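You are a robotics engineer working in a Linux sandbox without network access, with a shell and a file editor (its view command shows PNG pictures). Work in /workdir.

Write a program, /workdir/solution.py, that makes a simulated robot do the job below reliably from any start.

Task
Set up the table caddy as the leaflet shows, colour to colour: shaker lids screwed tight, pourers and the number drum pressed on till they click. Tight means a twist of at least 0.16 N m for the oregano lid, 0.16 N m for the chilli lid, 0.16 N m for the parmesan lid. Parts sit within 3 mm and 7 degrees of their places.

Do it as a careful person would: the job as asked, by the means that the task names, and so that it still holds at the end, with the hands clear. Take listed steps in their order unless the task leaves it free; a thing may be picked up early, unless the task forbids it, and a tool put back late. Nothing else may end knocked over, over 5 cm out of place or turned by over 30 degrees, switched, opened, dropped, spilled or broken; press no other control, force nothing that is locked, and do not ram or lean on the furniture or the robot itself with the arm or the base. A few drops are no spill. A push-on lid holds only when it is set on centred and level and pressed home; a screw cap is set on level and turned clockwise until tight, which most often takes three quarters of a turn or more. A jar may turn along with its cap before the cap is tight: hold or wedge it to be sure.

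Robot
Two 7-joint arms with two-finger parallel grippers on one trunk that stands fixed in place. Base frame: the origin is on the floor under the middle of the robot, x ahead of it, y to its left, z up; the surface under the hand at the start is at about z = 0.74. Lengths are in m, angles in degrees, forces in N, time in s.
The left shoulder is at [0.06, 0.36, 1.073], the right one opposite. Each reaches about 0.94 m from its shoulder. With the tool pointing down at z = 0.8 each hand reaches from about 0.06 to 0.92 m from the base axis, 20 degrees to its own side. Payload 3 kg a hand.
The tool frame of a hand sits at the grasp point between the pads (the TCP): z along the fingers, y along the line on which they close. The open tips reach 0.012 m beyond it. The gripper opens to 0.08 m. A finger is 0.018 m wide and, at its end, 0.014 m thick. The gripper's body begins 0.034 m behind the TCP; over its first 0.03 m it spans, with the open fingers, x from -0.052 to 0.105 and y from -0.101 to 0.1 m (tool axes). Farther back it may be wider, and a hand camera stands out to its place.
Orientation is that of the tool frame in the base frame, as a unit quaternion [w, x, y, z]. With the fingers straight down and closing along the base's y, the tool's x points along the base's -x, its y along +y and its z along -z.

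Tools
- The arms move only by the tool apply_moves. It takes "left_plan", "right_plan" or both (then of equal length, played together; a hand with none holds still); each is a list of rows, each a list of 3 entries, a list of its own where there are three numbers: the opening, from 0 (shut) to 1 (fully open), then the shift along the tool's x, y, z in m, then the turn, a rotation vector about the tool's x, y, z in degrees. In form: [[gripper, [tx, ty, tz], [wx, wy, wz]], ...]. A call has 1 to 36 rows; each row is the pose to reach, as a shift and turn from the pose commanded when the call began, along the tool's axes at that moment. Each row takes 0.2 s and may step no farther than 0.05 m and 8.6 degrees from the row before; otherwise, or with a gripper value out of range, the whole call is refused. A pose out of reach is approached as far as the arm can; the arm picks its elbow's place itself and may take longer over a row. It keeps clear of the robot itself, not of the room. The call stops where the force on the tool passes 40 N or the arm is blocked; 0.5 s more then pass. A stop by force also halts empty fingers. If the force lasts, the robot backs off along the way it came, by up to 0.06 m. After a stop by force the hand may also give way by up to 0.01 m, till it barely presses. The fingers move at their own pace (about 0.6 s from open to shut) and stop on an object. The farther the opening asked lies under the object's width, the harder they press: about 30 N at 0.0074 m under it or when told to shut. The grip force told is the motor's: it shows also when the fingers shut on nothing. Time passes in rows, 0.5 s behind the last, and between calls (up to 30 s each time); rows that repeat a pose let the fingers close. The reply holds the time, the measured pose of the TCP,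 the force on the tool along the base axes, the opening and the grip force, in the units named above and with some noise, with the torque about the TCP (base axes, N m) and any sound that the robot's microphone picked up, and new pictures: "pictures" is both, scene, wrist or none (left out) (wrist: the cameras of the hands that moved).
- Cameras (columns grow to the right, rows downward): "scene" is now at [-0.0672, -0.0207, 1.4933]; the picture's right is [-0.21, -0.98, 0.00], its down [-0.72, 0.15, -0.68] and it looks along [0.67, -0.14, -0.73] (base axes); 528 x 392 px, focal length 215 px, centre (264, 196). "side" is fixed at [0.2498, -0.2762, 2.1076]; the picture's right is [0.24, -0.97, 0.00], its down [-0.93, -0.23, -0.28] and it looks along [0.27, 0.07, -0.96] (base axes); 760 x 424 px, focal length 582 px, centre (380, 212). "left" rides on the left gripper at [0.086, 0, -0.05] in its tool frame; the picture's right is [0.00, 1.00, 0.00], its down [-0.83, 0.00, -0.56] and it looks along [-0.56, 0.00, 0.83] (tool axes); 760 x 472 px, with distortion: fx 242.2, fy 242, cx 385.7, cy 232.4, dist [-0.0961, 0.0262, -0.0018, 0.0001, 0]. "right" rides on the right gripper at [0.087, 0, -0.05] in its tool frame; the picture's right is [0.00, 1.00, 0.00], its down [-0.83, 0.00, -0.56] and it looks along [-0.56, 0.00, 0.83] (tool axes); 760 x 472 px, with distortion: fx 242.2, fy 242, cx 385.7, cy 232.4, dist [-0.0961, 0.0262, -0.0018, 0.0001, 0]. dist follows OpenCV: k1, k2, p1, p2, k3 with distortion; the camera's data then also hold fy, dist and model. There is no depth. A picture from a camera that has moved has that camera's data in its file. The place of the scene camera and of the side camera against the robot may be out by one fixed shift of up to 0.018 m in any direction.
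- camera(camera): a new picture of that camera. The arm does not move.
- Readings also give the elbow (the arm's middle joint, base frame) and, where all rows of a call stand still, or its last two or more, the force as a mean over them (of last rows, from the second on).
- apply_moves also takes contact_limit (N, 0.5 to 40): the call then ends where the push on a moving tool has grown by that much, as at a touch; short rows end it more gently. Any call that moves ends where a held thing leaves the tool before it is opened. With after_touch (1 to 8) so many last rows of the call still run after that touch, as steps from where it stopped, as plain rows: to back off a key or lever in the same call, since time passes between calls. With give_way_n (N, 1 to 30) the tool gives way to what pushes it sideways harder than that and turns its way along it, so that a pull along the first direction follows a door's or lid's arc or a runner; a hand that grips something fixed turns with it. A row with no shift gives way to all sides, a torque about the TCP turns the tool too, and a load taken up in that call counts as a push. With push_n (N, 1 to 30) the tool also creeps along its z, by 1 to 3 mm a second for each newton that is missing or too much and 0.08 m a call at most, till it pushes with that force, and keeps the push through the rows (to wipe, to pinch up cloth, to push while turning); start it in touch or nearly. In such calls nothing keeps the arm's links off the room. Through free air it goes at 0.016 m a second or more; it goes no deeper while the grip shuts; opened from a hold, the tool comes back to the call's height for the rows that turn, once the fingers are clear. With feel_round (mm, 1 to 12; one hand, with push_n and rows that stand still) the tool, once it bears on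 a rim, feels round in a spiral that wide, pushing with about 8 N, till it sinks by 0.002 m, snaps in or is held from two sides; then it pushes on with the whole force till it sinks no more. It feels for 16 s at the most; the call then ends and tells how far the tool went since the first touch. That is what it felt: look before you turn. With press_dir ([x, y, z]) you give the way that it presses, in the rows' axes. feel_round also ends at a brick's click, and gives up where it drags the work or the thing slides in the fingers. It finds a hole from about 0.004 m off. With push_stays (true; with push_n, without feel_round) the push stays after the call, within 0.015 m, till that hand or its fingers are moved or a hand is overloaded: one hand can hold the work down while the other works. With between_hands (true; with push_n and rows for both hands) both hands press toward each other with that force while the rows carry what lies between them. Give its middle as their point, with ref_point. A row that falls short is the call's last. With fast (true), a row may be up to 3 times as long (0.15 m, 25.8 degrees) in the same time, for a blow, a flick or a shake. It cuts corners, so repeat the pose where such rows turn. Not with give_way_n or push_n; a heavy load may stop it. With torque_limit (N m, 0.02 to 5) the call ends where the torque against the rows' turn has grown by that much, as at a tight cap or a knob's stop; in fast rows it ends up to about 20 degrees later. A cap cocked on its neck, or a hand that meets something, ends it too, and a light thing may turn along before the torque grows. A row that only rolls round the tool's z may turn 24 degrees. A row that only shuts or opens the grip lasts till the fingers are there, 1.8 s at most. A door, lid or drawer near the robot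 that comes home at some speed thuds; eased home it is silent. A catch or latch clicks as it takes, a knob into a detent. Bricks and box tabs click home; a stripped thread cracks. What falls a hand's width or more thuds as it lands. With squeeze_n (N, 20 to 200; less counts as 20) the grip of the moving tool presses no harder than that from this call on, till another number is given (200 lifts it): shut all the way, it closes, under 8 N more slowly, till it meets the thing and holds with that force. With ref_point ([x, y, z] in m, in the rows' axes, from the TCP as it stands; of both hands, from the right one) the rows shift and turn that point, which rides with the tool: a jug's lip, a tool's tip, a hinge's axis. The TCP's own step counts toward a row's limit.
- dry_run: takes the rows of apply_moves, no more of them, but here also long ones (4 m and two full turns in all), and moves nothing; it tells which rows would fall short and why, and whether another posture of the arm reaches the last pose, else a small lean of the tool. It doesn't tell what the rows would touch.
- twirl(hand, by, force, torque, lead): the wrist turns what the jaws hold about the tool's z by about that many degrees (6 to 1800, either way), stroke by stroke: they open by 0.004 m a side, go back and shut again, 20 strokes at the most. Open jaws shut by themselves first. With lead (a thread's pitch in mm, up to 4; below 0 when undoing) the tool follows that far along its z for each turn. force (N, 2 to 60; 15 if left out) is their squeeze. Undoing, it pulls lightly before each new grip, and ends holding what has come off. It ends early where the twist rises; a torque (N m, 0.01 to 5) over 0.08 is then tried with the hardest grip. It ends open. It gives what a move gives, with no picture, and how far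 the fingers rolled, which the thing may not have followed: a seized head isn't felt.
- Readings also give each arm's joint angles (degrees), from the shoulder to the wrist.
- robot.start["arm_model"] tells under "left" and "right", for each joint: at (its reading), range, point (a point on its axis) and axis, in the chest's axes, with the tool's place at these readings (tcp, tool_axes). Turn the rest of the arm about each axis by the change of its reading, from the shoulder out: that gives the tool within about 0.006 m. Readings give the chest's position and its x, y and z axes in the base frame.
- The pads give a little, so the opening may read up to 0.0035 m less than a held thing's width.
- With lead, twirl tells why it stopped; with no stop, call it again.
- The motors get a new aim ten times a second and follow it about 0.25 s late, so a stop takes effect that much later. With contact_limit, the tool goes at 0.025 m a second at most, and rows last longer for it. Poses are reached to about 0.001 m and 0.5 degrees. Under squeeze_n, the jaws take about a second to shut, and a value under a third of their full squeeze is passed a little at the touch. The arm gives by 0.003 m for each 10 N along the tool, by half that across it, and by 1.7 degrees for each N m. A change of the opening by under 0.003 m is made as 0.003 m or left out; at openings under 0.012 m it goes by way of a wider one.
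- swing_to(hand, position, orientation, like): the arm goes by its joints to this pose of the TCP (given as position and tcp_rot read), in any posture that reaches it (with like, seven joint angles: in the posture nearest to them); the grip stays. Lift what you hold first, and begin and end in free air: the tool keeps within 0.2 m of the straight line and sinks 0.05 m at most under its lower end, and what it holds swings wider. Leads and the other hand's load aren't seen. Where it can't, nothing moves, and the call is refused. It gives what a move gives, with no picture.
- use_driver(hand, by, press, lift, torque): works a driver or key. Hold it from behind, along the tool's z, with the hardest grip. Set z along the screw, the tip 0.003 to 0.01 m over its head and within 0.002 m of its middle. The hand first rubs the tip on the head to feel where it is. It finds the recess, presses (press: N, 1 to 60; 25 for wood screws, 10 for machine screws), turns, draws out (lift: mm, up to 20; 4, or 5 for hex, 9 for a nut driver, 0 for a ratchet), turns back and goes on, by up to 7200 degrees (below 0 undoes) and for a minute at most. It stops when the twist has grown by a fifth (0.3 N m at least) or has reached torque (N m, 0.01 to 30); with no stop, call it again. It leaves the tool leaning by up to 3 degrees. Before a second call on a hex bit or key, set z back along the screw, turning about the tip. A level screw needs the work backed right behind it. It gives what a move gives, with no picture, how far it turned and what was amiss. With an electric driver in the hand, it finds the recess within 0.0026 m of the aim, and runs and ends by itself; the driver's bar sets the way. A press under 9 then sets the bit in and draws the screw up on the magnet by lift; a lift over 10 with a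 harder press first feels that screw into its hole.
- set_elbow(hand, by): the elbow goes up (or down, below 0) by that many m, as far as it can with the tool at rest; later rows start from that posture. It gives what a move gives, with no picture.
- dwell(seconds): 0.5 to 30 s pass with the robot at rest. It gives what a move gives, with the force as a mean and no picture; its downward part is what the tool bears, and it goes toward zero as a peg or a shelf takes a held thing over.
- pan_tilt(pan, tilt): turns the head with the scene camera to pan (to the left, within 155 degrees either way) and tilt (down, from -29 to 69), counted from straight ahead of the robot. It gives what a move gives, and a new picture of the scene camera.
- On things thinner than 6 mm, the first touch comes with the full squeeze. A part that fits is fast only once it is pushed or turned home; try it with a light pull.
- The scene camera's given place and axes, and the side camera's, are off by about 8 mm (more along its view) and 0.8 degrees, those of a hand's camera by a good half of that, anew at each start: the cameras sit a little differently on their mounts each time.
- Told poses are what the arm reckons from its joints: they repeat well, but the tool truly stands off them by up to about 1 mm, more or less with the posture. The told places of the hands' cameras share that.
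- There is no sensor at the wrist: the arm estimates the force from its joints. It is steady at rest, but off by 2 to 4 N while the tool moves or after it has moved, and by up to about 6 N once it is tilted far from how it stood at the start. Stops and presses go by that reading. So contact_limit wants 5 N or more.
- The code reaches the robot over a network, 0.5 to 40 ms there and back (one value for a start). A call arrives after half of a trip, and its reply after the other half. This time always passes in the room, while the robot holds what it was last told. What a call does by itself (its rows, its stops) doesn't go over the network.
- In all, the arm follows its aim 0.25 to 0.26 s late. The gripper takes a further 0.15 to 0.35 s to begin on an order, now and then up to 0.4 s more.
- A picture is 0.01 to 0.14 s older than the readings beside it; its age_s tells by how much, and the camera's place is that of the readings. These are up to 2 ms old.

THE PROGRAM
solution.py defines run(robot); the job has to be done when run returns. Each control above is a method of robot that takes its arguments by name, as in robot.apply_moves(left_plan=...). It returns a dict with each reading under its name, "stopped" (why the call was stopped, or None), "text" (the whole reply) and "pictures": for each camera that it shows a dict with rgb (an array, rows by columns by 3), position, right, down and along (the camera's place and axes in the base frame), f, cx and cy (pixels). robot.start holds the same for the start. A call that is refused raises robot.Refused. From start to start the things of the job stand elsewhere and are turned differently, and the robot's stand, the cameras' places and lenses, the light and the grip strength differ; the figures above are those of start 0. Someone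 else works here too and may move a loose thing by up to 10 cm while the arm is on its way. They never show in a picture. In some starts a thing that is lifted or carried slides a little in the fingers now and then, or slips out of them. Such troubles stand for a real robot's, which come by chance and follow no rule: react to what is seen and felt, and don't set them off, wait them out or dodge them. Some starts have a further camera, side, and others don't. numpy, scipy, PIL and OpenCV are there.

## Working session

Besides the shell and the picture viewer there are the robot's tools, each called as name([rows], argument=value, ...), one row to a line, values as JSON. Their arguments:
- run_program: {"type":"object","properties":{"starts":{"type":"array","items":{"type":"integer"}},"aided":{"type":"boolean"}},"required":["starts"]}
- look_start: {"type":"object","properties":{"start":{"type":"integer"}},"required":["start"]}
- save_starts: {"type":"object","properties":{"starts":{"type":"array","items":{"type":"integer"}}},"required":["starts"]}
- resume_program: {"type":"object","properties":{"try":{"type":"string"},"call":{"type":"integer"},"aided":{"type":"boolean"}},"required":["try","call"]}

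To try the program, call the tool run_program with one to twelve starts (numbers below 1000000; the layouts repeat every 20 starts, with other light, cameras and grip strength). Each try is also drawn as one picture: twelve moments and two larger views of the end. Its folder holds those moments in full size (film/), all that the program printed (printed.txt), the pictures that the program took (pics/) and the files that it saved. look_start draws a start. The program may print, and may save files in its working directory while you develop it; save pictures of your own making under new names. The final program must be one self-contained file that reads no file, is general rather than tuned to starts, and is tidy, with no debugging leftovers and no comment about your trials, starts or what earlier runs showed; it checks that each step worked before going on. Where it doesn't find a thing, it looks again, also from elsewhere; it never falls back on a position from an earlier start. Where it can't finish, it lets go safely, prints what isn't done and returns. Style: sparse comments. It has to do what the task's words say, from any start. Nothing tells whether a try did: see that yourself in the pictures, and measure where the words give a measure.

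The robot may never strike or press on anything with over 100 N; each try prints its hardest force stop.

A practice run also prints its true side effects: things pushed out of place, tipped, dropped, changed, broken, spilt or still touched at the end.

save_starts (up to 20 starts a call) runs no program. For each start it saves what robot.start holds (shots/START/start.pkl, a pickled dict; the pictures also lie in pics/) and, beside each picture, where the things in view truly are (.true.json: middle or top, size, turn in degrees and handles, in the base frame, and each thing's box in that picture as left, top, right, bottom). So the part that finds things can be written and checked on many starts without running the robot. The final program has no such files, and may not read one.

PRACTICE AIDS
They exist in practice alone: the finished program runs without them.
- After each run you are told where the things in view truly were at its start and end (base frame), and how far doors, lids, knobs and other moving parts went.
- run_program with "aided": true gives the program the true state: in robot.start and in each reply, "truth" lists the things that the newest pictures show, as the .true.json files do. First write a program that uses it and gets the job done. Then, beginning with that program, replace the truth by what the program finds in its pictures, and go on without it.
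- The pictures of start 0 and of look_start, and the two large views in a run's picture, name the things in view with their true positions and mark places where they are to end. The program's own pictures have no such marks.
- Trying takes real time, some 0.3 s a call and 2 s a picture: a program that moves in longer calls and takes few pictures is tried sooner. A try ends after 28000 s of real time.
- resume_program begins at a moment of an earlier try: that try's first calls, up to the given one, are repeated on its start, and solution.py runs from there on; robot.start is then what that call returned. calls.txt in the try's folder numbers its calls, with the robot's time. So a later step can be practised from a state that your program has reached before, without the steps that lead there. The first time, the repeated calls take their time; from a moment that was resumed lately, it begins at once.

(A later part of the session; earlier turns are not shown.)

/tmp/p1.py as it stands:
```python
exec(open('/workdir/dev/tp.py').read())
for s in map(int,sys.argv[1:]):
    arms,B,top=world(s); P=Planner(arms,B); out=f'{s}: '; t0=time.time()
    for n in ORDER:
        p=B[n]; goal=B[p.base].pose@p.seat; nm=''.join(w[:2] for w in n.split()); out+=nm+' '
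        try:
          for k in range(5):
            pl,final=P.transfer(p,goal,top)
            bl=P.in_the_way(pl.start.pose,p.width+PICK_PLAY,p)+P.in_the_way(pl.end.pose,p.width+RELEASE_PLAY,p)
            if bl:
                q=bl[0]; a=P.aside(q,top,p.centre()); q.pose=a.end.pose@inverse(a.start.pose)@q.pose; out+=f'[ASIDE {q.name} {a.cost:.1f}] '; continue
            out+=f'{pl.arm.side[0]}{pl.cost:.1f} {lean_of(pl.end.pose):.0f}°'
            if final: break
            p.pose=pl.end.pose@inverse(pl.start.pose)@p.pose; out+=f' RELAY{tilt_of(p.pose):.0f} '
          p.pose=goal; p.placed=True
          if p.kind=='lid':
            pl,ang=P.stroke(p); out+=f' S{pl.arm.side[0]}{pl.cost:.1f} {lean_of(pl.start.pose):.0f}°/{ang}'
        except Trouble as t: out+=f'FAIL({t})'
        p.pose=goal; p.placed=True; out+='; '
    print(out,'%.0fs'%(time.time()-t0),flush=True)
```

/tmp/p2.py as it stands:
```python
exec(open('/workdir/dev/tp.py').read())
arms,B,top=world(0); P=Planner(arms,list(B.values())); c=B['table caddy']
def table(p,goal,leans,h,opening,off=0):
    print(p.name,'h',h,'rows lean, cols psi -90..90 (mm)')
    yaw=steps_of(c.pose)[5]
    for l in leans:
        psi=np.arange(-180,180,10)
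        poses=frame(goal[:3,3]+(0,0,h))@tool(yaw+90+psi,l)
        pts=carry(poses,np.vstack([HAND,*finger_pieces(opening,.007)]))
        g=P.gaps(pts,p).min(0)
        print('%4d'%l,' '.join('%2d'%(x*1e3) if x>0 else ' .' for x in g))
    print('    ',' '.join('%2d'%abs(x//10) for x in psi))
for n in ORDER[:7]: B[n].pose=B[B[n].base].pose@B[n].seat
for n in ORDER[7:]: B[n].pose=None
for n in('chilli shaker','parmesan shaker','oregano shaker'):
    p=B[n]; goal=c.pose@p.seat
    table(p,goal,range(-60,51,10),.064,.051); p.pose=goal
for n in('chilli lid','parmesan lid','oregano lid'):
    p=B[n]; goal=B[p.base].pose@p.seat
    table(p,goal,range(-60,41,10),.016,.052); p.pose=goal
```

```bash
cd /workdir && ls && ls src dev && wc -l src/*.py dev/*.py && cat src/p1.py
```

```text
dev
exp1.py
lib0.py
pics
runs
shots
solution.py
src
start0
v
dev:
build.py
cam.py
harness.py
kin.py
leaflets.pkl
mock.py
tp.py
tv.py
x2.py
x3.py
x4.py
xcore.py

src:
p1.py
p2.py
p3.py
p4.py
   337 src/p1.py
   292 src/p2.py
   379 src/p3.py
   458 src/p4.py
     7 dev/build.py
    36 dev/cam.py
   142 dev/harness.py
    29 dev/kin.py
    47 dev/mock.py
    27 dev/tp.py
    48 dev/tv.py
    37 dev/x2.py
    32 dev/x3.py
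    17 dev/x4.py
    82 dev/xcore.py
  1970 total
"""Sets up the table caddy in the leaflet's order, guided by the wrist cameras."""
from collections import namedtuple
from itertools import product

import cv2
import numpy as np
from scipy.ndimage import gaussian_filter, gaussian_filter1d, maximum_filter
from scipy.spatial.transform import Rotation

cv2.setNumThreads(1)
RANDOM = np.random.default_rng(0)

TABLE = 0.74
DECK, WELL_FLOOR = 0.026, 0.008
WELLS = {
    "oil cruet": (-0.098, 0.048, 0, 0, 0.02465),
    "vinegar cruet": (0.098, 0.048, 0, 0, 0.02465),
    "napkin bundle": (0, 0.056, 0.05144, 0.01644, 0),
    "number post": (0, 0.006, 0.0103, 0.0103, 0),
    "oregano shaker": (-0.098, -0.048, 0, 0, 0.02267),
    "chilli shaker": (-0.033, -0.048, 0, 0, 0.02267),
    "parmesan shaker": (0.033, -0.048, 0, 0, 0.02267),
    "toothpick dispenser": (0.098, -0.048, 0, 0, 0.01668),
}
LIQUIDS, SPICES = ("oil", "vinegar"), ("oregano", "chilli", "parmesan")
SIDE_LEANS = (45, 55, 65, 75, 90, 110, -65, -75, -90, -110, -130)
COLOURS = {"oil": "yellow", "vinegar": "purple", "oregano": "green", "chilli": "red", "parmesan": "blue"}


# ---------------------------------------------------------------- geometry

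def frame(position=(0, 0, 0), rotation=(0, 0, 0)):
    """Poses (4 x 4) from positions and rotation vectors in degrees."""
    position, rotation = np.broadcast_arrays(np.asarray(position, float), np.asarray(rotation, float))
    pose = np.zeros(position.shape[:-1] + (4, 4))
    turns = Rotation.from_rotvec(rotation.reshape(-1, 3).copy(), degrees=True)
    pose[..., :3, :3] = turns.as_matrix().reshape(position.shape + (3,))
    pose[..., :3, 3] = position
    pose[..., 3, 3] = 1
    return pose


def up(height):
    return frame(np.multiply.outer(height, (0, 0, 1)))


def spin(degrees):
    return frame(rotation=np.multiply.outer(degrees, (0, 0, 1)))


def pitch(degrees):
    return frame(rotation=np.multiply.outer(degrees, (0, 1, 0)))


def tool(heading, lean):
    """Fingers down, then tipped forward by lean (the camera sinks) and turned to heading."""
    return spin(heading) @ pitch(180 - np.asarray(lean))


inverse = np.linalg.inv


def carry(pose, points):
    return points @ np.swapaxes(pose[..., :3, :3], -1, -2) + pose[..., None, :3, 3]


def steps_of(pose):
    """The shift and the rotation vector in degrees of one pose."""
    return np.r_[pose[:3, 3], Rotation.from_matrix(pose[:3, :3]).as_rotvec(degrees=True)]


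def unit(vectors):
    return vectors / (np.linalg.norm(vectors, axis=-1, keepdims=True) + 1e-12)


def tilt_of(pose):
    return np.degrees(np.arccos(np.clip(pose[..., 2, 2], -1, 1)))


def ramp(value, low, high):
    return np.clip((value - low) / (high - low), 0, 1)


def contour(a, b, r, spacing):
    """Points and outward normals round a circle of radius r or a rectangle of half sides a, b."""
    if r:
        angles = np.linspace(0, 2 * np.pi, max(8, round(2 * np.pi * r / spacing)), endpoint=False)
        normals = np.stack([np.cos(angles), np.sin(angles), 0 * angles], 1)
        return r * normals, normals
    points, normals = [], []
    for normal, offset, half in (((1, 0), a, b), ((0, 1), b, a), ((-1, 0), a, b), ((0, -1), b, a)):
        count = max(2, round(2 * half / spacing))
        for along in (np.arange(count) + 0.5 - count / 2) * 2 * half / count:
            points.append((normal[0] * offset - normal[1] * along, normal[1] * offset + normal[0] * along, 0))
            normals.append((*normal, 0))
    return np.array(points), np.array(normals, float)


def box_points(low, high, spacing):
    axes = [np.linspace(a, b, 2 + int((b - a) / spacing)) for a, b in zip(low, high)]
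    grid = np.stack(np.meshgrid(*axes), -1).reshape(-1, 3)
    return grid[(np.isclose(grid, low) | np.isclose(grid, high)).any(1)]


class Solid(namedtuple("Solid", "low high r a b side ends", defaults=(0, 0, 0, None, None))):
    """A cylinder (r) or a box (half sides a, b) on a body's z axis, with the tints of its faces."""

    def gap(self, points, overhang=False):
        """Distances from the solid; with overhang, the room under it counts as taken."""
        x, y = abs(points[..., 0]) - self.a, abs(points[..., 1]) - self.b
        flat = np.hypot(np.maximum(x, 0), np.maximum(y, 0)) + np.minimum(np.maximum(x, y), 0) - self.r
        tall = np.maximum(self.low - overhang - points[..., 2], points[..., 2] - self.high)
        return np.hypot(np.maximum(flat, 0), np.maximum(tall, 0)) + np.minimum(np.maximum(flat, tall), 0)

    def corners(self):
        if self.r:
            rim = contour(0, 0, self.r, self.r / 2)[0]
        else:
            rim = np.array([(x, y, 0) for x in (-self.a, self.a) for y in (-self.b, self.b)])
        return np.vstack([rim + (0, 0, self.low), rim + (0, 0, self.high)])

    def marks(self, spacing):
        """Sample points of the tinted faces as (tint, points, normals)."""
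        rim, normals = contour(self.a, self.b, self.r, spacing)
        if self.side:
            count = max(2, round((self.high - self.low) / spacing))
            for z in self.low + (np.arange(count) + 0.5) * (self.high - self.low) / count:
                yield self.side, rim + (0, 0, z), normals
        if self.ends:
            face = np.vstack([0.85 * rim, 0.45 * rim[::2]])
            for z, way in ((self.low, -1), (self.high, 1)):
                yield self.ends, face + (0, 0, z), np.tile((0, 0, way), (len(face), 1))

    def outline(self, eye):
        """Borders of the tinted region as seen from eye, as (points, tangents, outward directions)."""
        rim, normals = contour(self.a, self.b, self.r, 0.002)
        tangents = np.cross((0, 0, 1), normals)
        facing = (unit(eye - rim - (0, 0, self.high)) * normals).sum(1)
        for z, way in ((self.low, -1), (self.high, 1)):
            if self.ends and (eye[2] - z) * way > 0:
                shown = facing < 0
                yield rim[shown] + (0, 0, z), tangents[shown], normals[shown]
            else:
                shown = facing > 0.05
                yield rim[shown] + (0, 0, z), tangents[shown], np.tile((0, 0, way), (shown.sum(), 1))
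        if self.r:
            half = np.arccos(min(1, self.r / np.hypot(*eye[:2])))
            angles = np.arctan2(eye[1], eye[0]) + np.array([-half, half] if half else [])
            flanks = [(self.r * n, n) for n in np.stack([np.cos(angles), np.sin(angles), 0 * angles], 1)]
        else:
            flanks = []
            for x, y in ((1, 1), (1, -1), (-1, 1), (-1, -1)):
                sees_x, sees_y = eye[0] * x > self.a, eye[1] * y > self.b
                if sees_x != sees_y:
                    flanks.append((np.array([x * self.a, y * self.b, 0]), (0, y, 0) if sees_x else (x, 0, 0)))
        heights = np.arange(self.low + 0.001, self.high, 0.002)[:, None] * (0, 0, 1)
        for foot, normal in flanks:
            yield foot + heights, np.tile((0, 0, 1), (len(heights), 1)), np.tile(normal, (len(heights), 1))


class Body:
    """A thing on the table. Its frame sits in the middle of its base, with z along its axis."""

    def __init__(self, name, solids, turns=0, lying=False):
        self.name, self.kind = name, name.split()[-1]
        self.solids, self.turns, self.lying = solids, turns, lying
        self.pose, self.placed, self.on = None, False, None
        self.stances = [lying]
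        self.corners = np.vstack([solid.corners() for solid in solids])
        self.height = self.corners[:, 2].max()
        self.radius = np.hypot(*self.corners[:, :2].T).max()
        self.key = max(solids, key=lambda solid: (solid.side not in (None, "filled", "white"), solid.side == "white"))
        self.heart = np.array([[0, 0, (self.key.low + self.key.high) / 2]])

    def stance(self, lying):
        """The pose at rest on the table, centred on the origin."""
        if not lying:
            return up(TABLE)
        roll = spin(90) if self.key.a > self.key.b else np.eye(4)
        rest = pitch(90) @ roll @ frame(-self.heart[0])
        return up(TABLE - carry(rest, self.corners)[:, 2].min()) @ rest

    def centre(self):
        return carry(self.pose, up(self.height / 2)[:3, 3])[0]

    def gap(self, points):
        local = carry(inverse(self.pose).astype(points.dtype), points)
        return np.min([solid.gap(local, bool(self.pose[2, 2] > 0.9)) for solid in self.solids], 0)

    def marks(self):
        spacing = max(0.007, self.radius / 8, self.height / 12)
        return [mark for solid in self.solids for mark in solid.marks(spacing)]

    def surround(self, pose):
        """Marks of the bare table just round the body."""
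        corners = carry(pose, self.corners)
        angles = np.radians(np.arange(0, 360, 15))
        ways = np.stack([np.cos(angles), np.sin(angles)], 1)
        ring = cv2.convexHull((corners[:, None, :2] + 0.007 * ways).reshape(-1, 2).astype(np.float32))[:, 0]
        ring = np.vstack([ring, ring[:1]])
        run = np.r_[0, np.linalg.norm(np.diff(ring, axis=0), axis=1).cumsum()]
        stops = np.linspace(0, run[-1], 32, endpoint=False)
        points = np.stack([np.interp(stops, run, ring[:, 0]), np.interp(stops, run, ring[:, 1]), 0 * stops + TABLE], 1)
        outward = unit(np.cross(np.roll(points, -1, 0) - np.roll(points, 1, 0), (0, 0, 1)))
        normals = unit(outward * min(0.04, corners[:, 2].max() - TABLE) + (0, 0, 0.007))
        return "table", carry(inverse(pose), points), normals @ pose[:3, :3]

    def outline(self, eye):
        for solid in self.solids:
            if solid.side == self.key.side:
                for piece in solid.outline(eye):
                    yield (solid.side, *piece)


class Caddy(Body):
    def __init__(self):
        super().__init__("table caddy", [Solid(0, DECK, a=0.135, b=0.084, side="wood")], turns=1)
        self.empty = set(WELLS)

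    def marks(self):
        grid = np.stack(np.meshgrid(np.linspace(-0.129, 0.129, 13), np.linspace(-0.079, 0.079, 9), [DECK]), -1)
        grid = grid.reshape(-1, 3)
        marks = []
        for name, (x, y, a, b, r) in WELLS.items():
            grid = grid[Solid(0, 1, r, a, b).gap(grid - (x, y, 0)) > 0.002]
            colour = COLOURS.get(name.split()[0])
            if colour and len(self.empty) == len(WELLS):
                marks.append((colour, contour(0, 0, 0.009, 1)[0] + (x, y, WELL_FLOOR)))
        return [(tint, points, np.tile((0, 0, 1), (len(points), 1))) for tint, points in [("wood", grid)] + marks]

    def outline(self, eye):
        rim, normals = contour(self.key.a, self.key.b, 0, 0.004)
        far = ((eye - rim) * normals).sum(1) < 0
        yield "wood", rim[far] + (0, 0, DECK), np.cross((0, 0, 1), normals[far]), normals[far]
        for name in sorted(self.empty):
            x, y, a, b, r = WELLS[name]
            rim, normals = contour(a, b, r, 0.003)
            yield "light", rim + (x, y, DECK), np.cross((0, 0, 1), normals), -normals


class Leaflet(Body):
    """The tent card, with its printed face toward -y."""

    def __init__(self):
        slabs = [Solid(z, z + 0.0265, a=0.21, b=0.0965 * (1 - z / 0.265), side="white")
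                 for z in np.arange(10) * 0.0265]
        super().__init__("leaflet", slabs, turns=1)

    def marks(self):
        x, part = np.meshgrid(np.linspace(-0.203, 0.203, 15), (0.02, 0.1, 0.25, 0.45, 0.7, 0.97))
        points = np.stack([x, -0.0965 * (1 - part), 0.265 * part], -1).reshape(-1, 3)
        return [("white", points, np.tile((0, -0.94, 0.34), (len(points), 1)))]


def finger_pieces(opening, spacing):
    """Points on the convex pieces of both fingers."""
    pieces = []
    for low, high in ((-0.008, 0.012), (-0.021, -0.008), (-0.034, -0.021)):
        x, part, z = box_points((-0.009, 0, low), (0.009, 0.016, high), spacing).T
        inner, outer = (np.interp(z, (-0.021, -0.008, 0.012), ys) for ys in ((0.005, 0, 0), (0.026, 0.017, 0.014)))
        y = opening / 2 + inner + (outer - inner) * part / 0.016
        pieces += [np.stack([x, y, z], 1), np.stack([x, -y, z], 1)]
    return pieces


def tip_depth(lean):
    """How far the fingertips of a leaning hand reach below the TCP."""
    return 0.012 * np.cos(np.radians(lean)) + 0.009 * abs(np.sin(np.radians(lean)))


PALM = [box_points(low, high, spacing) for low, high, spacing in (
    ((-0.019, -0.102, -0.05), (0.019, 0.1, -0.034), 0.01), ((-0.024, -0.103, -0.105), (0.024, 0.1, -0.05), 0.013))]
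HAND = np.vstack(PALM + [
    box_points((-0.052, -0.017, -0.085), (-0.028, 0.017, -0.048), 0.01),
    carry(frame((0.087, 0, -0.05), (0, -34, 0)), box_points((-0.0125,) * 3, (0.0125,) * 3, 0.009)),
    np.linspace((0.02, 0, -0.08), (0.08, 0, -0.052), 10),
    box_points((-0.045, -0.045, -0.16), (0.045, 0.085, -0.115), 0.02)])


class Part(Body):
    """A body that goes onto a base: seat is its place there, and entry how far it sinks to get there."""

    def __init__(self, name, solids, width, base=None, seat=0, entry=DECK - WELL_FLOOR, **traits):
        super().__init__(name, solids, **traits)
        self.width, self.base, self.entry = width, base or "table caddy", entry
        self.seat = up(seat) if base else frame((*WELLS[name][:2], WELL_FLOOR))
        self.grips, self.grip_costs = np.zeros((0, 4, 4)), np.zeros(0)

    def allow(self, heights, leans, offsets=(0,), best=10):
        """Adds the ways to hold it that keep the palm and the camera off it and the fingertips off the table."""
        for height, lean, offset in product(heights, leans, offsets):
            if abs(lean) < 45:
                height = max(height, tip_depth(lean) + 0.002)
            else:
                offset -= np.sign(lean) * max(0, tip_depth(90 - abs(lean)) + 0.002 - self.width / 2)
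            grip = frame((offset, 0, height)) @ tool(0, lean)
            if min(solid.gap(carry(grip, HAND)).min() for solid in self.solids) > 0.003:
                self.grips = np.concatenate([self.grips, grip[None]])
                self.grip_costs = np.r_[self.grip_costs, abs(lean - best) / 30 + 10 * abs(offset)]
        return self


def make_parts():
    """The parts in the order in which they are looked for, the most distinct ones first."""
    parts = [Part("napkin bundle", [
        Solid(0, 0.036, a=0.05, b=0.015, side="white"), Solid(0.036, 0.06, a=0.05, b=0.015, side="blue"),
        Solid(0.06, 0.085, a=0.05, b=0.015, side="white", ends="white")], 0.03, turns=2)
        .allow([0.075], range(-40, 21, 10), np.arange(-4, 5) * 0.008, best=0)]
    for fill in SPICES:
        colour = COLOURS[fill]
        parts.append(Part(fill + " lid", [Solid(0, 0.016, 0.0225, side=colour, ends=colour)], 0.045,
                          fill + " shaker", 0.069, 0.007).allow([0], (-40, -30, -20, -10, 0, 10, 18, 25)))
    for fill in LIQUIDS:
        parts.append(Part(fill + " cruet", [
            Solid(0.005, 0.0365, 0.024, side="filled"), Solid(0.0365, 0.064, 0.0243, side=COLOURS[fill]),
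            Solid(0.064, 0.085, 0.024, side="filled"), Solid(0, 0.095, 0.024),
            Solid(0.095, 0.108, 0.019), Solid(0.108, 0.13, 0.011)], 0.022).allow([0.123], range(-20, 31, 10), best=15))
    for fill in SPICES:
        parts.append(Part(fill + " shaker", [
            Solid(0.005, 0.031, 0.022, side="filled"), Solid(0.031, 0.047, 0.0223, side=COLOURS[fill]),
            Solid(0.047, 0.058, 0.022, side="filled"), Solid(0, 0.064, 0.022), Solid(0.064, 0.076, 0.019)], 0.044)
            .allow((0.062, 0.068), range(-40, 41, 10)))
    for fill in LIQUIDS:
        parts.append(Part(fill + " pourer", [
            Solid(0, 0.019, 0.015, side=COLOURS[fill], ends=COLOURS[fill]), Solid(0.019, 0.024, 0.009),
            Solid(0.024, 0.052, 0.001, side="filled"), Solid(0.024, 0.052, 0.005)], 0.03,
            fill + " cruet", 0.114, 0.016, lying=True).allow([0.011], SIDE_LEANS, best=45))
    parts.append(Part("number post", [
        Solid(0, 0.13, a=0.01, b=0.01, side="wood", ends="wood"), Solid(0.13, 0.142, 0.004, side="yellow")], 0.02,
        turns=4, lying=True).allow([0.118], range(-20, 31, 10))
        .allow((0.015, 0.04, 0.065, 0.085, 0.1, 0.118), SIDE_LEANS, best=45))
    parts.append(Part("number drum", [Solid(0, 0.04, 0.021, side="white", ends="white")], 0.042,
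                      "number post", 0.13, 0.012).allow([0.026], range(-30, 31, 10)))
    parts.append(Part("toothpick dispenser", [
        Solid(0, 0.05, 0.016, side="white"), Solid(0.05, 0.064, 0.013, side="filled"), Solid(0.05, 0.072, 0.016)], 0.032)
        .allow([0.054], range(-40, 41, 10)))
    return {part.name: part for part in parts}
```

```bash
cd /workdir && cat src/p2.py
```

```text
# ---------------------------------------------------------------- vision

TABLE_COLOUR = np.array([0.87, 1, 1.11])
HUES = {"red": (2, 12, 0.3), "wood": (28, 11, 0.25), "yellow": (50, 9, 0.35),
        "green": (135, 35, 0.18), "blue": (219, 14, 0.33), "purple": (292, 28, 0.25)}
TINTS = [*HUES, "white", "table", "filled", "light"]


def classify(rgb, balance):
    """How well each colour fits each tint, from 0 to 1."""
    even = (rgb * balance + 4).astype(np.float32)
    hue, colourful, _ = np.moveaxis(cv2.cvtColor(even.reshape(1, -1, 3), cv2.COLOR_RGB2HSV).reshape(even.shape), -1, 0)
    fit = {name: ramp(abs((hue - middle + 180) % 360 - 180), width * 1.3, width * 0.7) * ramp(colourful, least, least + 0.15)
           for name, (middle, width, least) in HUES.items()}
    cool = np.log(even[..., 2] / even[..., 0])
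    level = ramp(abs(np.log(even[..., 1] ** 2 / even[..., 0] / even[..., 2]) - 0.03), 0.2, 0.1)
    burnt = ramp(rgb.max(-1), 244, 252) * ramp(colourful, 0.35, 0.25)
    table = ramp(cool, 0.09, 0.19) * ramp(cool, 0.5, 0.4) * level
    white = ramp(cool, 0.19, 0.09) * ramp(cool, -0.4, -0.25) * level
    fit["table"] = np.maximum(table, 0.6 * burnt)
    fit["white"] = white * (1 - burnt) + np.minimum(white + 0.1, 0.5) * burnt
    fit["filled"] = (1 - table) * (1 - 0.5 * burnt)
    fit["light"] = np.log(even[..., 0]) / np.log(300)
    return np.stack([fit[name] for name in TINTS])


class Camera:
    """A wrist camera: its lens, its mount on the hand and its colour cast."""

    def __init__(self, picture, hand):
        self.focal = np.array([picture["f"], picture.get("fy", picture["f"])], np.float32)
        self.middle = np.array([picture["cx"], picture["cy"]], np.float32)
        self.bend = np.array(picture.get("dist", np.zeros(5)), np.float32)
        self.mount = inverse(hand) @ self.told(picture)
        self.told_mount = self.mount.copy()
        self.balance = self.palette = None

    @staticmethod
    def told(picture):
        axes = Rotation.from_matrix(np.array([picture["right"], picture["down"], picture["along"]]).T)
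        return frame(picture["position"], axes.as_rotvec(degrees=True))

    def pixels(self, local):
        depth = np.maximum(local[..., 2], 0.1 * abs(local[..., :2]).max(-1) + 1e-6)
        x, y = local[..., 0] / depth, local[..., 1] / depth
        k1, k2, p1, p2, k3 = self.bend
        r = np.minimum(x * x + y * y, 6)
        gain = 1 + r * (k1 + r * (k2 + r * k3))
        bent = [x * gain + 2 * p1 * x * y + p2 * (r + 2 * x * x), y * gain + p1 * (r + 2 * y * y) + 2 * p2 * x * y]
        return np.stack(bent, -1) * self.focal + self.middle

    def balance_on_table(self, views):
        grid = np.stack(np.meshgrid(np.arange(0.45, 0.8, 0.005), np.arange(-0.45, 0.4, 0.005), [TABLE]), -1)
        colours = []
        for view in views:
            row, column, inside = view.lookup(grid.reshape(-1, 3))
            colours.append(view.rgb[row[inside], column[inside]])
        colours = np.vstack(colours).astype(float)
        colours = colours[(colours.max(1) < 245) & (colours[:, 1] > 60) & (colours[:, 2] > 0.9 * colours[:, 0])]
        self.balance = TABLE_COLOUR / np.median(colours / colours[:, 1:2], 0)
        cube = np.stack(np.meshgrid(*[np.arange(64) * 4 + 1.5] * 3, indexing="ij"), -1).reshape(-1, 3)
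        self.palette = (255 * classify(cube, self.balance)).astype(np.uint8)


class View:
    """One wrist picture, with the pose and the opening of the hand that took it."""

    def __init__(self, camera, picture, position, opening):
        self.camera, self.opening, self.rgb = camera, opening, np.ascontiguousarray(picture["rgb"])
        self.hand = camera.told(picture) @ inverse(camera.told_mount)
        self.hand[:3, 3] = position
        coarse = (cv2.GaussianBlur(self.rgb, (3, 3), 0.7) >> 2).astype(np.int32)
        self.shades = coarse[..., 0] << 12 | coarse[..., 1] << 6 | coarse[..., 2]
        self.clear = np.ones(self.shades.shape, np.uint8)

    @property
    def pose(self):
        return self.hand @ self.camera.mount

    def project(self, points):
        return self.camera.pixels(carry(inverse(self.pose).astype(points.dtype), points))

    def lookup(self, points):
        """Row and column of each point, and whether it is in plain sight."""
        pixels = np.rint(self.project(points)).astype(np.int32)
        row, column = (np.clip(pixels[..., 1 - k], 0, self.shades.shape[k] - 1) for k in (0, 1))
        return row, column, (row == pixels[..., 1]) & (column == pixels[..., 0]) & (self.clear[row, column] > 0)

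    def tint(self, points, tints):
        row, column, seen = self.lookup(points)
        return self.camera.palette[tints, self.shades[row, column]] / np.float32(255), seen

    def hide(self, bodies):
        """Masks out the hand and the given bodies."""
        self.clear[:] = 0
        self.clear[4:-4, 4:-4] = 1
        front = PALM[0][PALM[0][:, 2] > -0.035]
        fingers = finger_pieces(self.opening, 0.01)
        pieces = fingers + [np.vstack([part, part * (1, 1, 2)]) for part in (front[abs(front[:, 1] - y) < 0.03] for y in np.arange(-0.08, 0.09, 0.04))]
        outlines = [self.project(carry(self.hand, piece)) for piece in pieces]
        for body in bodies:
            local = carry(inverse(self.pose) @ body.pose, body.corners)
            if local[:, 2].max() > 0.02:
                outlines.append(self.camera.pixels(local[local[:, 2] > 0]))
        for outline in outlines:
            hull = cv2.convexHull(np.rint(outline).astype(np.int32))
            cv2.fillConvexPoly(self.clear, hull, 0)
            cv2.polylines(self.clear, [hull], True, 0, 5)


class Matcher:
    """Rates poses of a body by how well the pictures show its tints there."""

    def __init__(self, body, views, rest=None):
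        marks = body.marks() + ([body.surround(rest)] if rest is not None else [])
        self.body, self.views = body, views
        self.tints = np.concatenate([[TINTS.index(tint)] * len(points) for tint, points, _ in marks])
        self.points, self.normals = (np.vstack([mark[k] for mark in marks]).astype(np.float32) for k in (1, 2))
        groups = (self.tints[:, None] == np.unique(self.tints)).astype(np.float32)
        self.groups = groups / groups.sum(0)

    def rate(self, poses):
        """Scores from 0 to 1, and how much of the body is in sight."""
        poses = poses.astype(np.float32)
        points = carry(poses, self.points)
        normals = self.normals @ np.swapaxes(poses[:, :3, :3], 1, 2)
        agree = shown = 0
        for view in self.views:
            ray = view.pose[:3, 3].astype(np.float32) - points
            distance = np.sqrt((ray * ray).sum(-1))
            value, seen = view.tint(points, self.tints)
            weight = seen * np.maximum((ray * normals).sum(-1) / distance - 0.1, 0) * np.minimum(0.3 / distance, 1.5) ** 2
            agree, shown = agree + (weight * value) @ self.groups, shown + weight @ self.groups
        fits = (agree + 0.4 * 0.015) / (shown + 0.015)
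        return np.exp(np.log(fits + 0.01).mean(1)), shown.mean(1)

    def search(self, pose, spread, rounds=4, count=150):
        """Cross-entropy search over shifts on the table and turns about the vertical."""
        pivot = frame(carry(pose, self.body.heart)[0])
        middle, spread = np.zeros(6), np.array([spread[0], spread[0], 0, 0, 0, spread[1]])
        for _ in range(rounds):
            tries = np.vstack([middle, middle + spread * RANDOM.standard_normal((count, 6))])
            poses = pivot @ frame(tries[:, :3], tries[:, 3:]) @ inverse(pivot) @ pose
            scores = self.rate(poses)[0]
            best = np.argsort(-scores)[:count // 12]
            middle, spread = tries[best[0]], 0.2 * spread + 0.7 * tries[best].std(0)
        return poses[best[0]]

    def settle(self, pose):
        """Fits a resting pose to the edges. The score then counts both tints and edges."""
        turning = 4 if self.body.turns or tilt_of(pose) > 45 else 0
        pivot = frame(carry(pose, self.body.heart)[0])
        fit = align(self.body, pose, self.views, (0.004, 0.004, 0, 0, 0, turning), pivot, reaches=(6, 3))
        return self.rate(fit.pose[None])[0][0] * (0.5 + 0.5 * fit.share), fit.pose


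def plane(height, centre=(0.65, -0.05), reach=(0.5, 0.75)):
    xs, ys = (np.arange(c - r, c + r, 0.005) for c, r in zip(centre, reach))
    return np.stack(np.meshgrid(xs, ys, [height], indexing="ij"), -1)[:, :, 0].astype(np.float32)


def evidence(views, grid, tint):
    """How strongly the views agree on the tint at each point of the grid."""
    agree = shown = 0
    for view in views:
        value, seen = view.tint(grid, TINTS.index(tint))
        weight = seen / ((grid - view.pose[:3, 3]) ** 2).sum(-1)
        agree, shown = agree + weight * value, shown + weight
    return agree / (shown + 2)


def table_top(views):
    """The outline of the table top."""
    grid = plane(TABLE)
    bare = (gaussian_filter(evidence(views, grid, "table"), 2) > 0.5).astype(np.uint8)
    _, labels, stats, _ = cv2.connectedComponentsWithStats(bare)
    return cv2.convexHull(grid[labels == 1 + stats[1:, cv2.CC_STAT_AREA].argmax()][:, :2].copy())


def inside(outline, spot):
    return cv2.pointPolygonTest(outline, (float(spot[0]), float(spot[1])), True)


def find(body, views, others, lying, table, **area):
    """The best pose of the body at rest on the table, and its score."""
    for view in views:
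        view.hide(others)
    rest = body.stance(lying)
    grid = plane(carry(rest, body.heart)[0, 2], **area)
    strength = gaussian_filter(evidence(views, grid, body.key.side), max(2, body.radius / 0.01))
    peaks = np.argwhere((strength == maximum_filter(strength, 7)) & (strength > 0.05))
    spots = [grid[i, j] * (1, 1, 0) for i, j in sorted(peaks, key=lambda peak: -strength[tuple(peak)])]
    spots = [spot for spot in spots if inside(table, spot) > 0.01
             and all(other.gap(spot[None] + (0, 0, TABLE + 0.008))[0] > 0.005 for other in others)]
    headings = np.arange(0, 180 if body.turns == 2 else 360, 10) if lying or body.turns else np.zeros(1)
    spread = max(0.012, body.radius / 4, lying * body.height / 7)
    found = [(0, None)]
    for spot in spots[:8]:
        near = sorted(views, key=lambda view: np.linalg.norm(view.pose[:3, 3] - spot - (0, 0, TABLE))
                      + 0.2 * (not view.lookup(spot[None] + (0, 0, TABLE + 0.03))[2][0]))[:6]
        matcher = Matcher(body, near, rest)
        shifts = spread * RANDOM.standard_normal((len(headings), 400 // len(headings) + 5, 3)) * (1, 1, 0)
        poses = frame(spot + shifts) @ spin(headings)[:, None] @ rest
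        scores = matcher.rate(poses.reshape(-1, 4, 4))[0].reshape(poses.shape[:2])
        best = scores.max(1)
        tops = np.flatnonzero(best == maximum_filter(best, 9, mode="wrap"))
        for k in sorted(tops, key=lambda k: -best[k])[:3]:
            if best[k] > max(0.25, 0.6 * max(score for score, _ in found)):
                pose = matcher.search(poses[k, scores[k].argmax()], (spread / 2, 10 * (len(headings) > 1)), count=80)
                found.append(matcher.settle(pose))
    return max(found, key=lambda item: item[0])


def trace(body, pose, view, reach):
    """Finds the body's outline within reach pixels: model points, edge pixels and edge normals."""
    pieces = list(body.outline(carry(inverse(pose), view.pose[:3, 3])[0]))
    tints = np.concatenate([np.full(len(piece[1]), TINTS.index(piece[0])) for piece in pieces])
    points, tangents, outward = (np.vstack([piece[k] for piece in pieces]) for k in (1, 2, 3))
    pixels, ahead, beyond = (view.project(carry(pose, points + 1e-4 * way)) for way in (0, tangents, outward))
    along = unit(ahead - pixels)
    across = along[:, ::-1] * (1, -1)
    across *= np.sign(((beyond - pixels) * across).sum(1))[:, None]
    seen = view.lookup(carry(pose, points))[2]
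    if not seen.any():
        return points[seen], pixels[seen], across[seen], 0
    tints, points, pixels, along, across = (item[seen] for item in (tints, points, pixels, along, across))

    offsets = np.arange(-reach - 4, reach + 4.1, 0.5)
    line = pixels[:, None] + offsets[:, None] * across[:, None]
    colours = sum(cv2.remap(view.rgb, (line + k * along[:, None]).astype(np.float32), None, cv2.INTER_LINEAR,
                            borderMode=cv2.BORDER_REPLICATE).astype(np.float32) for k in (-1, 0, 1)) / 3
    index = np.arange(len(points))
    fall = -gaussian_filter1d(classify(colours, view.camera.balance)[tints, index], 2, axis=1, order=1)
    fall /= np.where(tints == TINTS.index("light"), 0.002, 0.05)[:, None]
    rough = (np.minimum(fall, 3 + fall / 10) * (1 - 0.4 * (offsets / (reach + 4)) ** 2))[:, 8:-8].argmax(1) + 8

    # The colour change itself places the edge more exactly than the tint does.
    change = colours[index, rough + 5] - colours[index, rough - 5]
    slope = gaussian_filter1d((colours * unit(change)[:, None]).sum(2), 1.6, axis=1, order=1)
    window = rough[:, None] + np.arange(-4, 5)
    peak = window[index, slope[index[:, None], window].argmax(1)]
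    left, top, right = (slope[index, peak + k] for k in (-1, 0, 1))
    offset = offsets[peak] + 0.25 * (left - right) / np.minimum(left - 2 * top + right, -1e-6)
    good = (fall[index, rough] > 1) & (top >= np.maximum(left, right)) & (top > 1) & (abs(offset) < reach)
    return points[good], (pixels + offset[:, None] * across)[good], across[good], len(points)


Fit = namedtuple("Fit", "pose traced share spread")


def align(body, pose, views, sigma, pivot=None, reaches=(6, 3, 2), mount=None):
    """Fits a pose to the edges in the views. sigma: how far it may be off, along and about pivot's axes.

    With mount, the same six figures for the camera's place on the hand, which is then corrected too.
    """
    pivot = frame(pose[:3, 3]) if pivot is None else pivot
    camera, first_mount = views[0].camera, views[0].camera.mount
    sigma = np.r_[sigma, np.zeros(6) if mount is None else mount]
    free = np.flatnonzero(sigma)

    def placed(state):
        step = np.zeros(12)
        step[free] = state * sigma[free]
        if mount is not None:
            camera.mount = first_mount @ frame(step[6:9], step[9:])
        return pivot @ frame(step[:3], step[3:6]) @ inverse(pivot) @ pose

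    def misses(state):
        now = placed(state)
        return np.concatenate([((view.project(carry(now, points)) - pixels) * across).sum(1)
                               for view, (points, pixels, across, _) in zip(views, edges)])

    state = np.zeros(len(free))
    for reach in reaches:
        now = placed(state)
        edges = [trace(body, now, view, reach) for view in views]
        miss = misses(state)
        slopes = np.stack([(misses(state + 1e-3 * way) - miss) / 1e-3 for way in np.eye(len(free))], 1)
        step = np.zeros(len(free))
        for scale in np.geomspace(reach, max(0.4, reach / 6), 6):
            # Neighbouring edge points share their errors, so each counts for little.
            weight = 1 / (1 + ((miss + slopes @ step) / scale) ** 2) ** 2
            normal = slopes.T @ (weight[:, None] * slopes) + np.eye(len(free))
            step = -np.linalg.solve(normal, slopes.T @ (weight * miss) + state)
        state = state + step
    close = int((abs(misses(state)) < 1).sum())
    spread = np.zeros(12)
    spread[free] = np.sqrt(np.diag(inverse(normal))) * sigma[free]
    traced = sum(edge[3] for edge in edges)
    return Fit(placed(state), traced, close / max(1, traced), spread[:6])
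```

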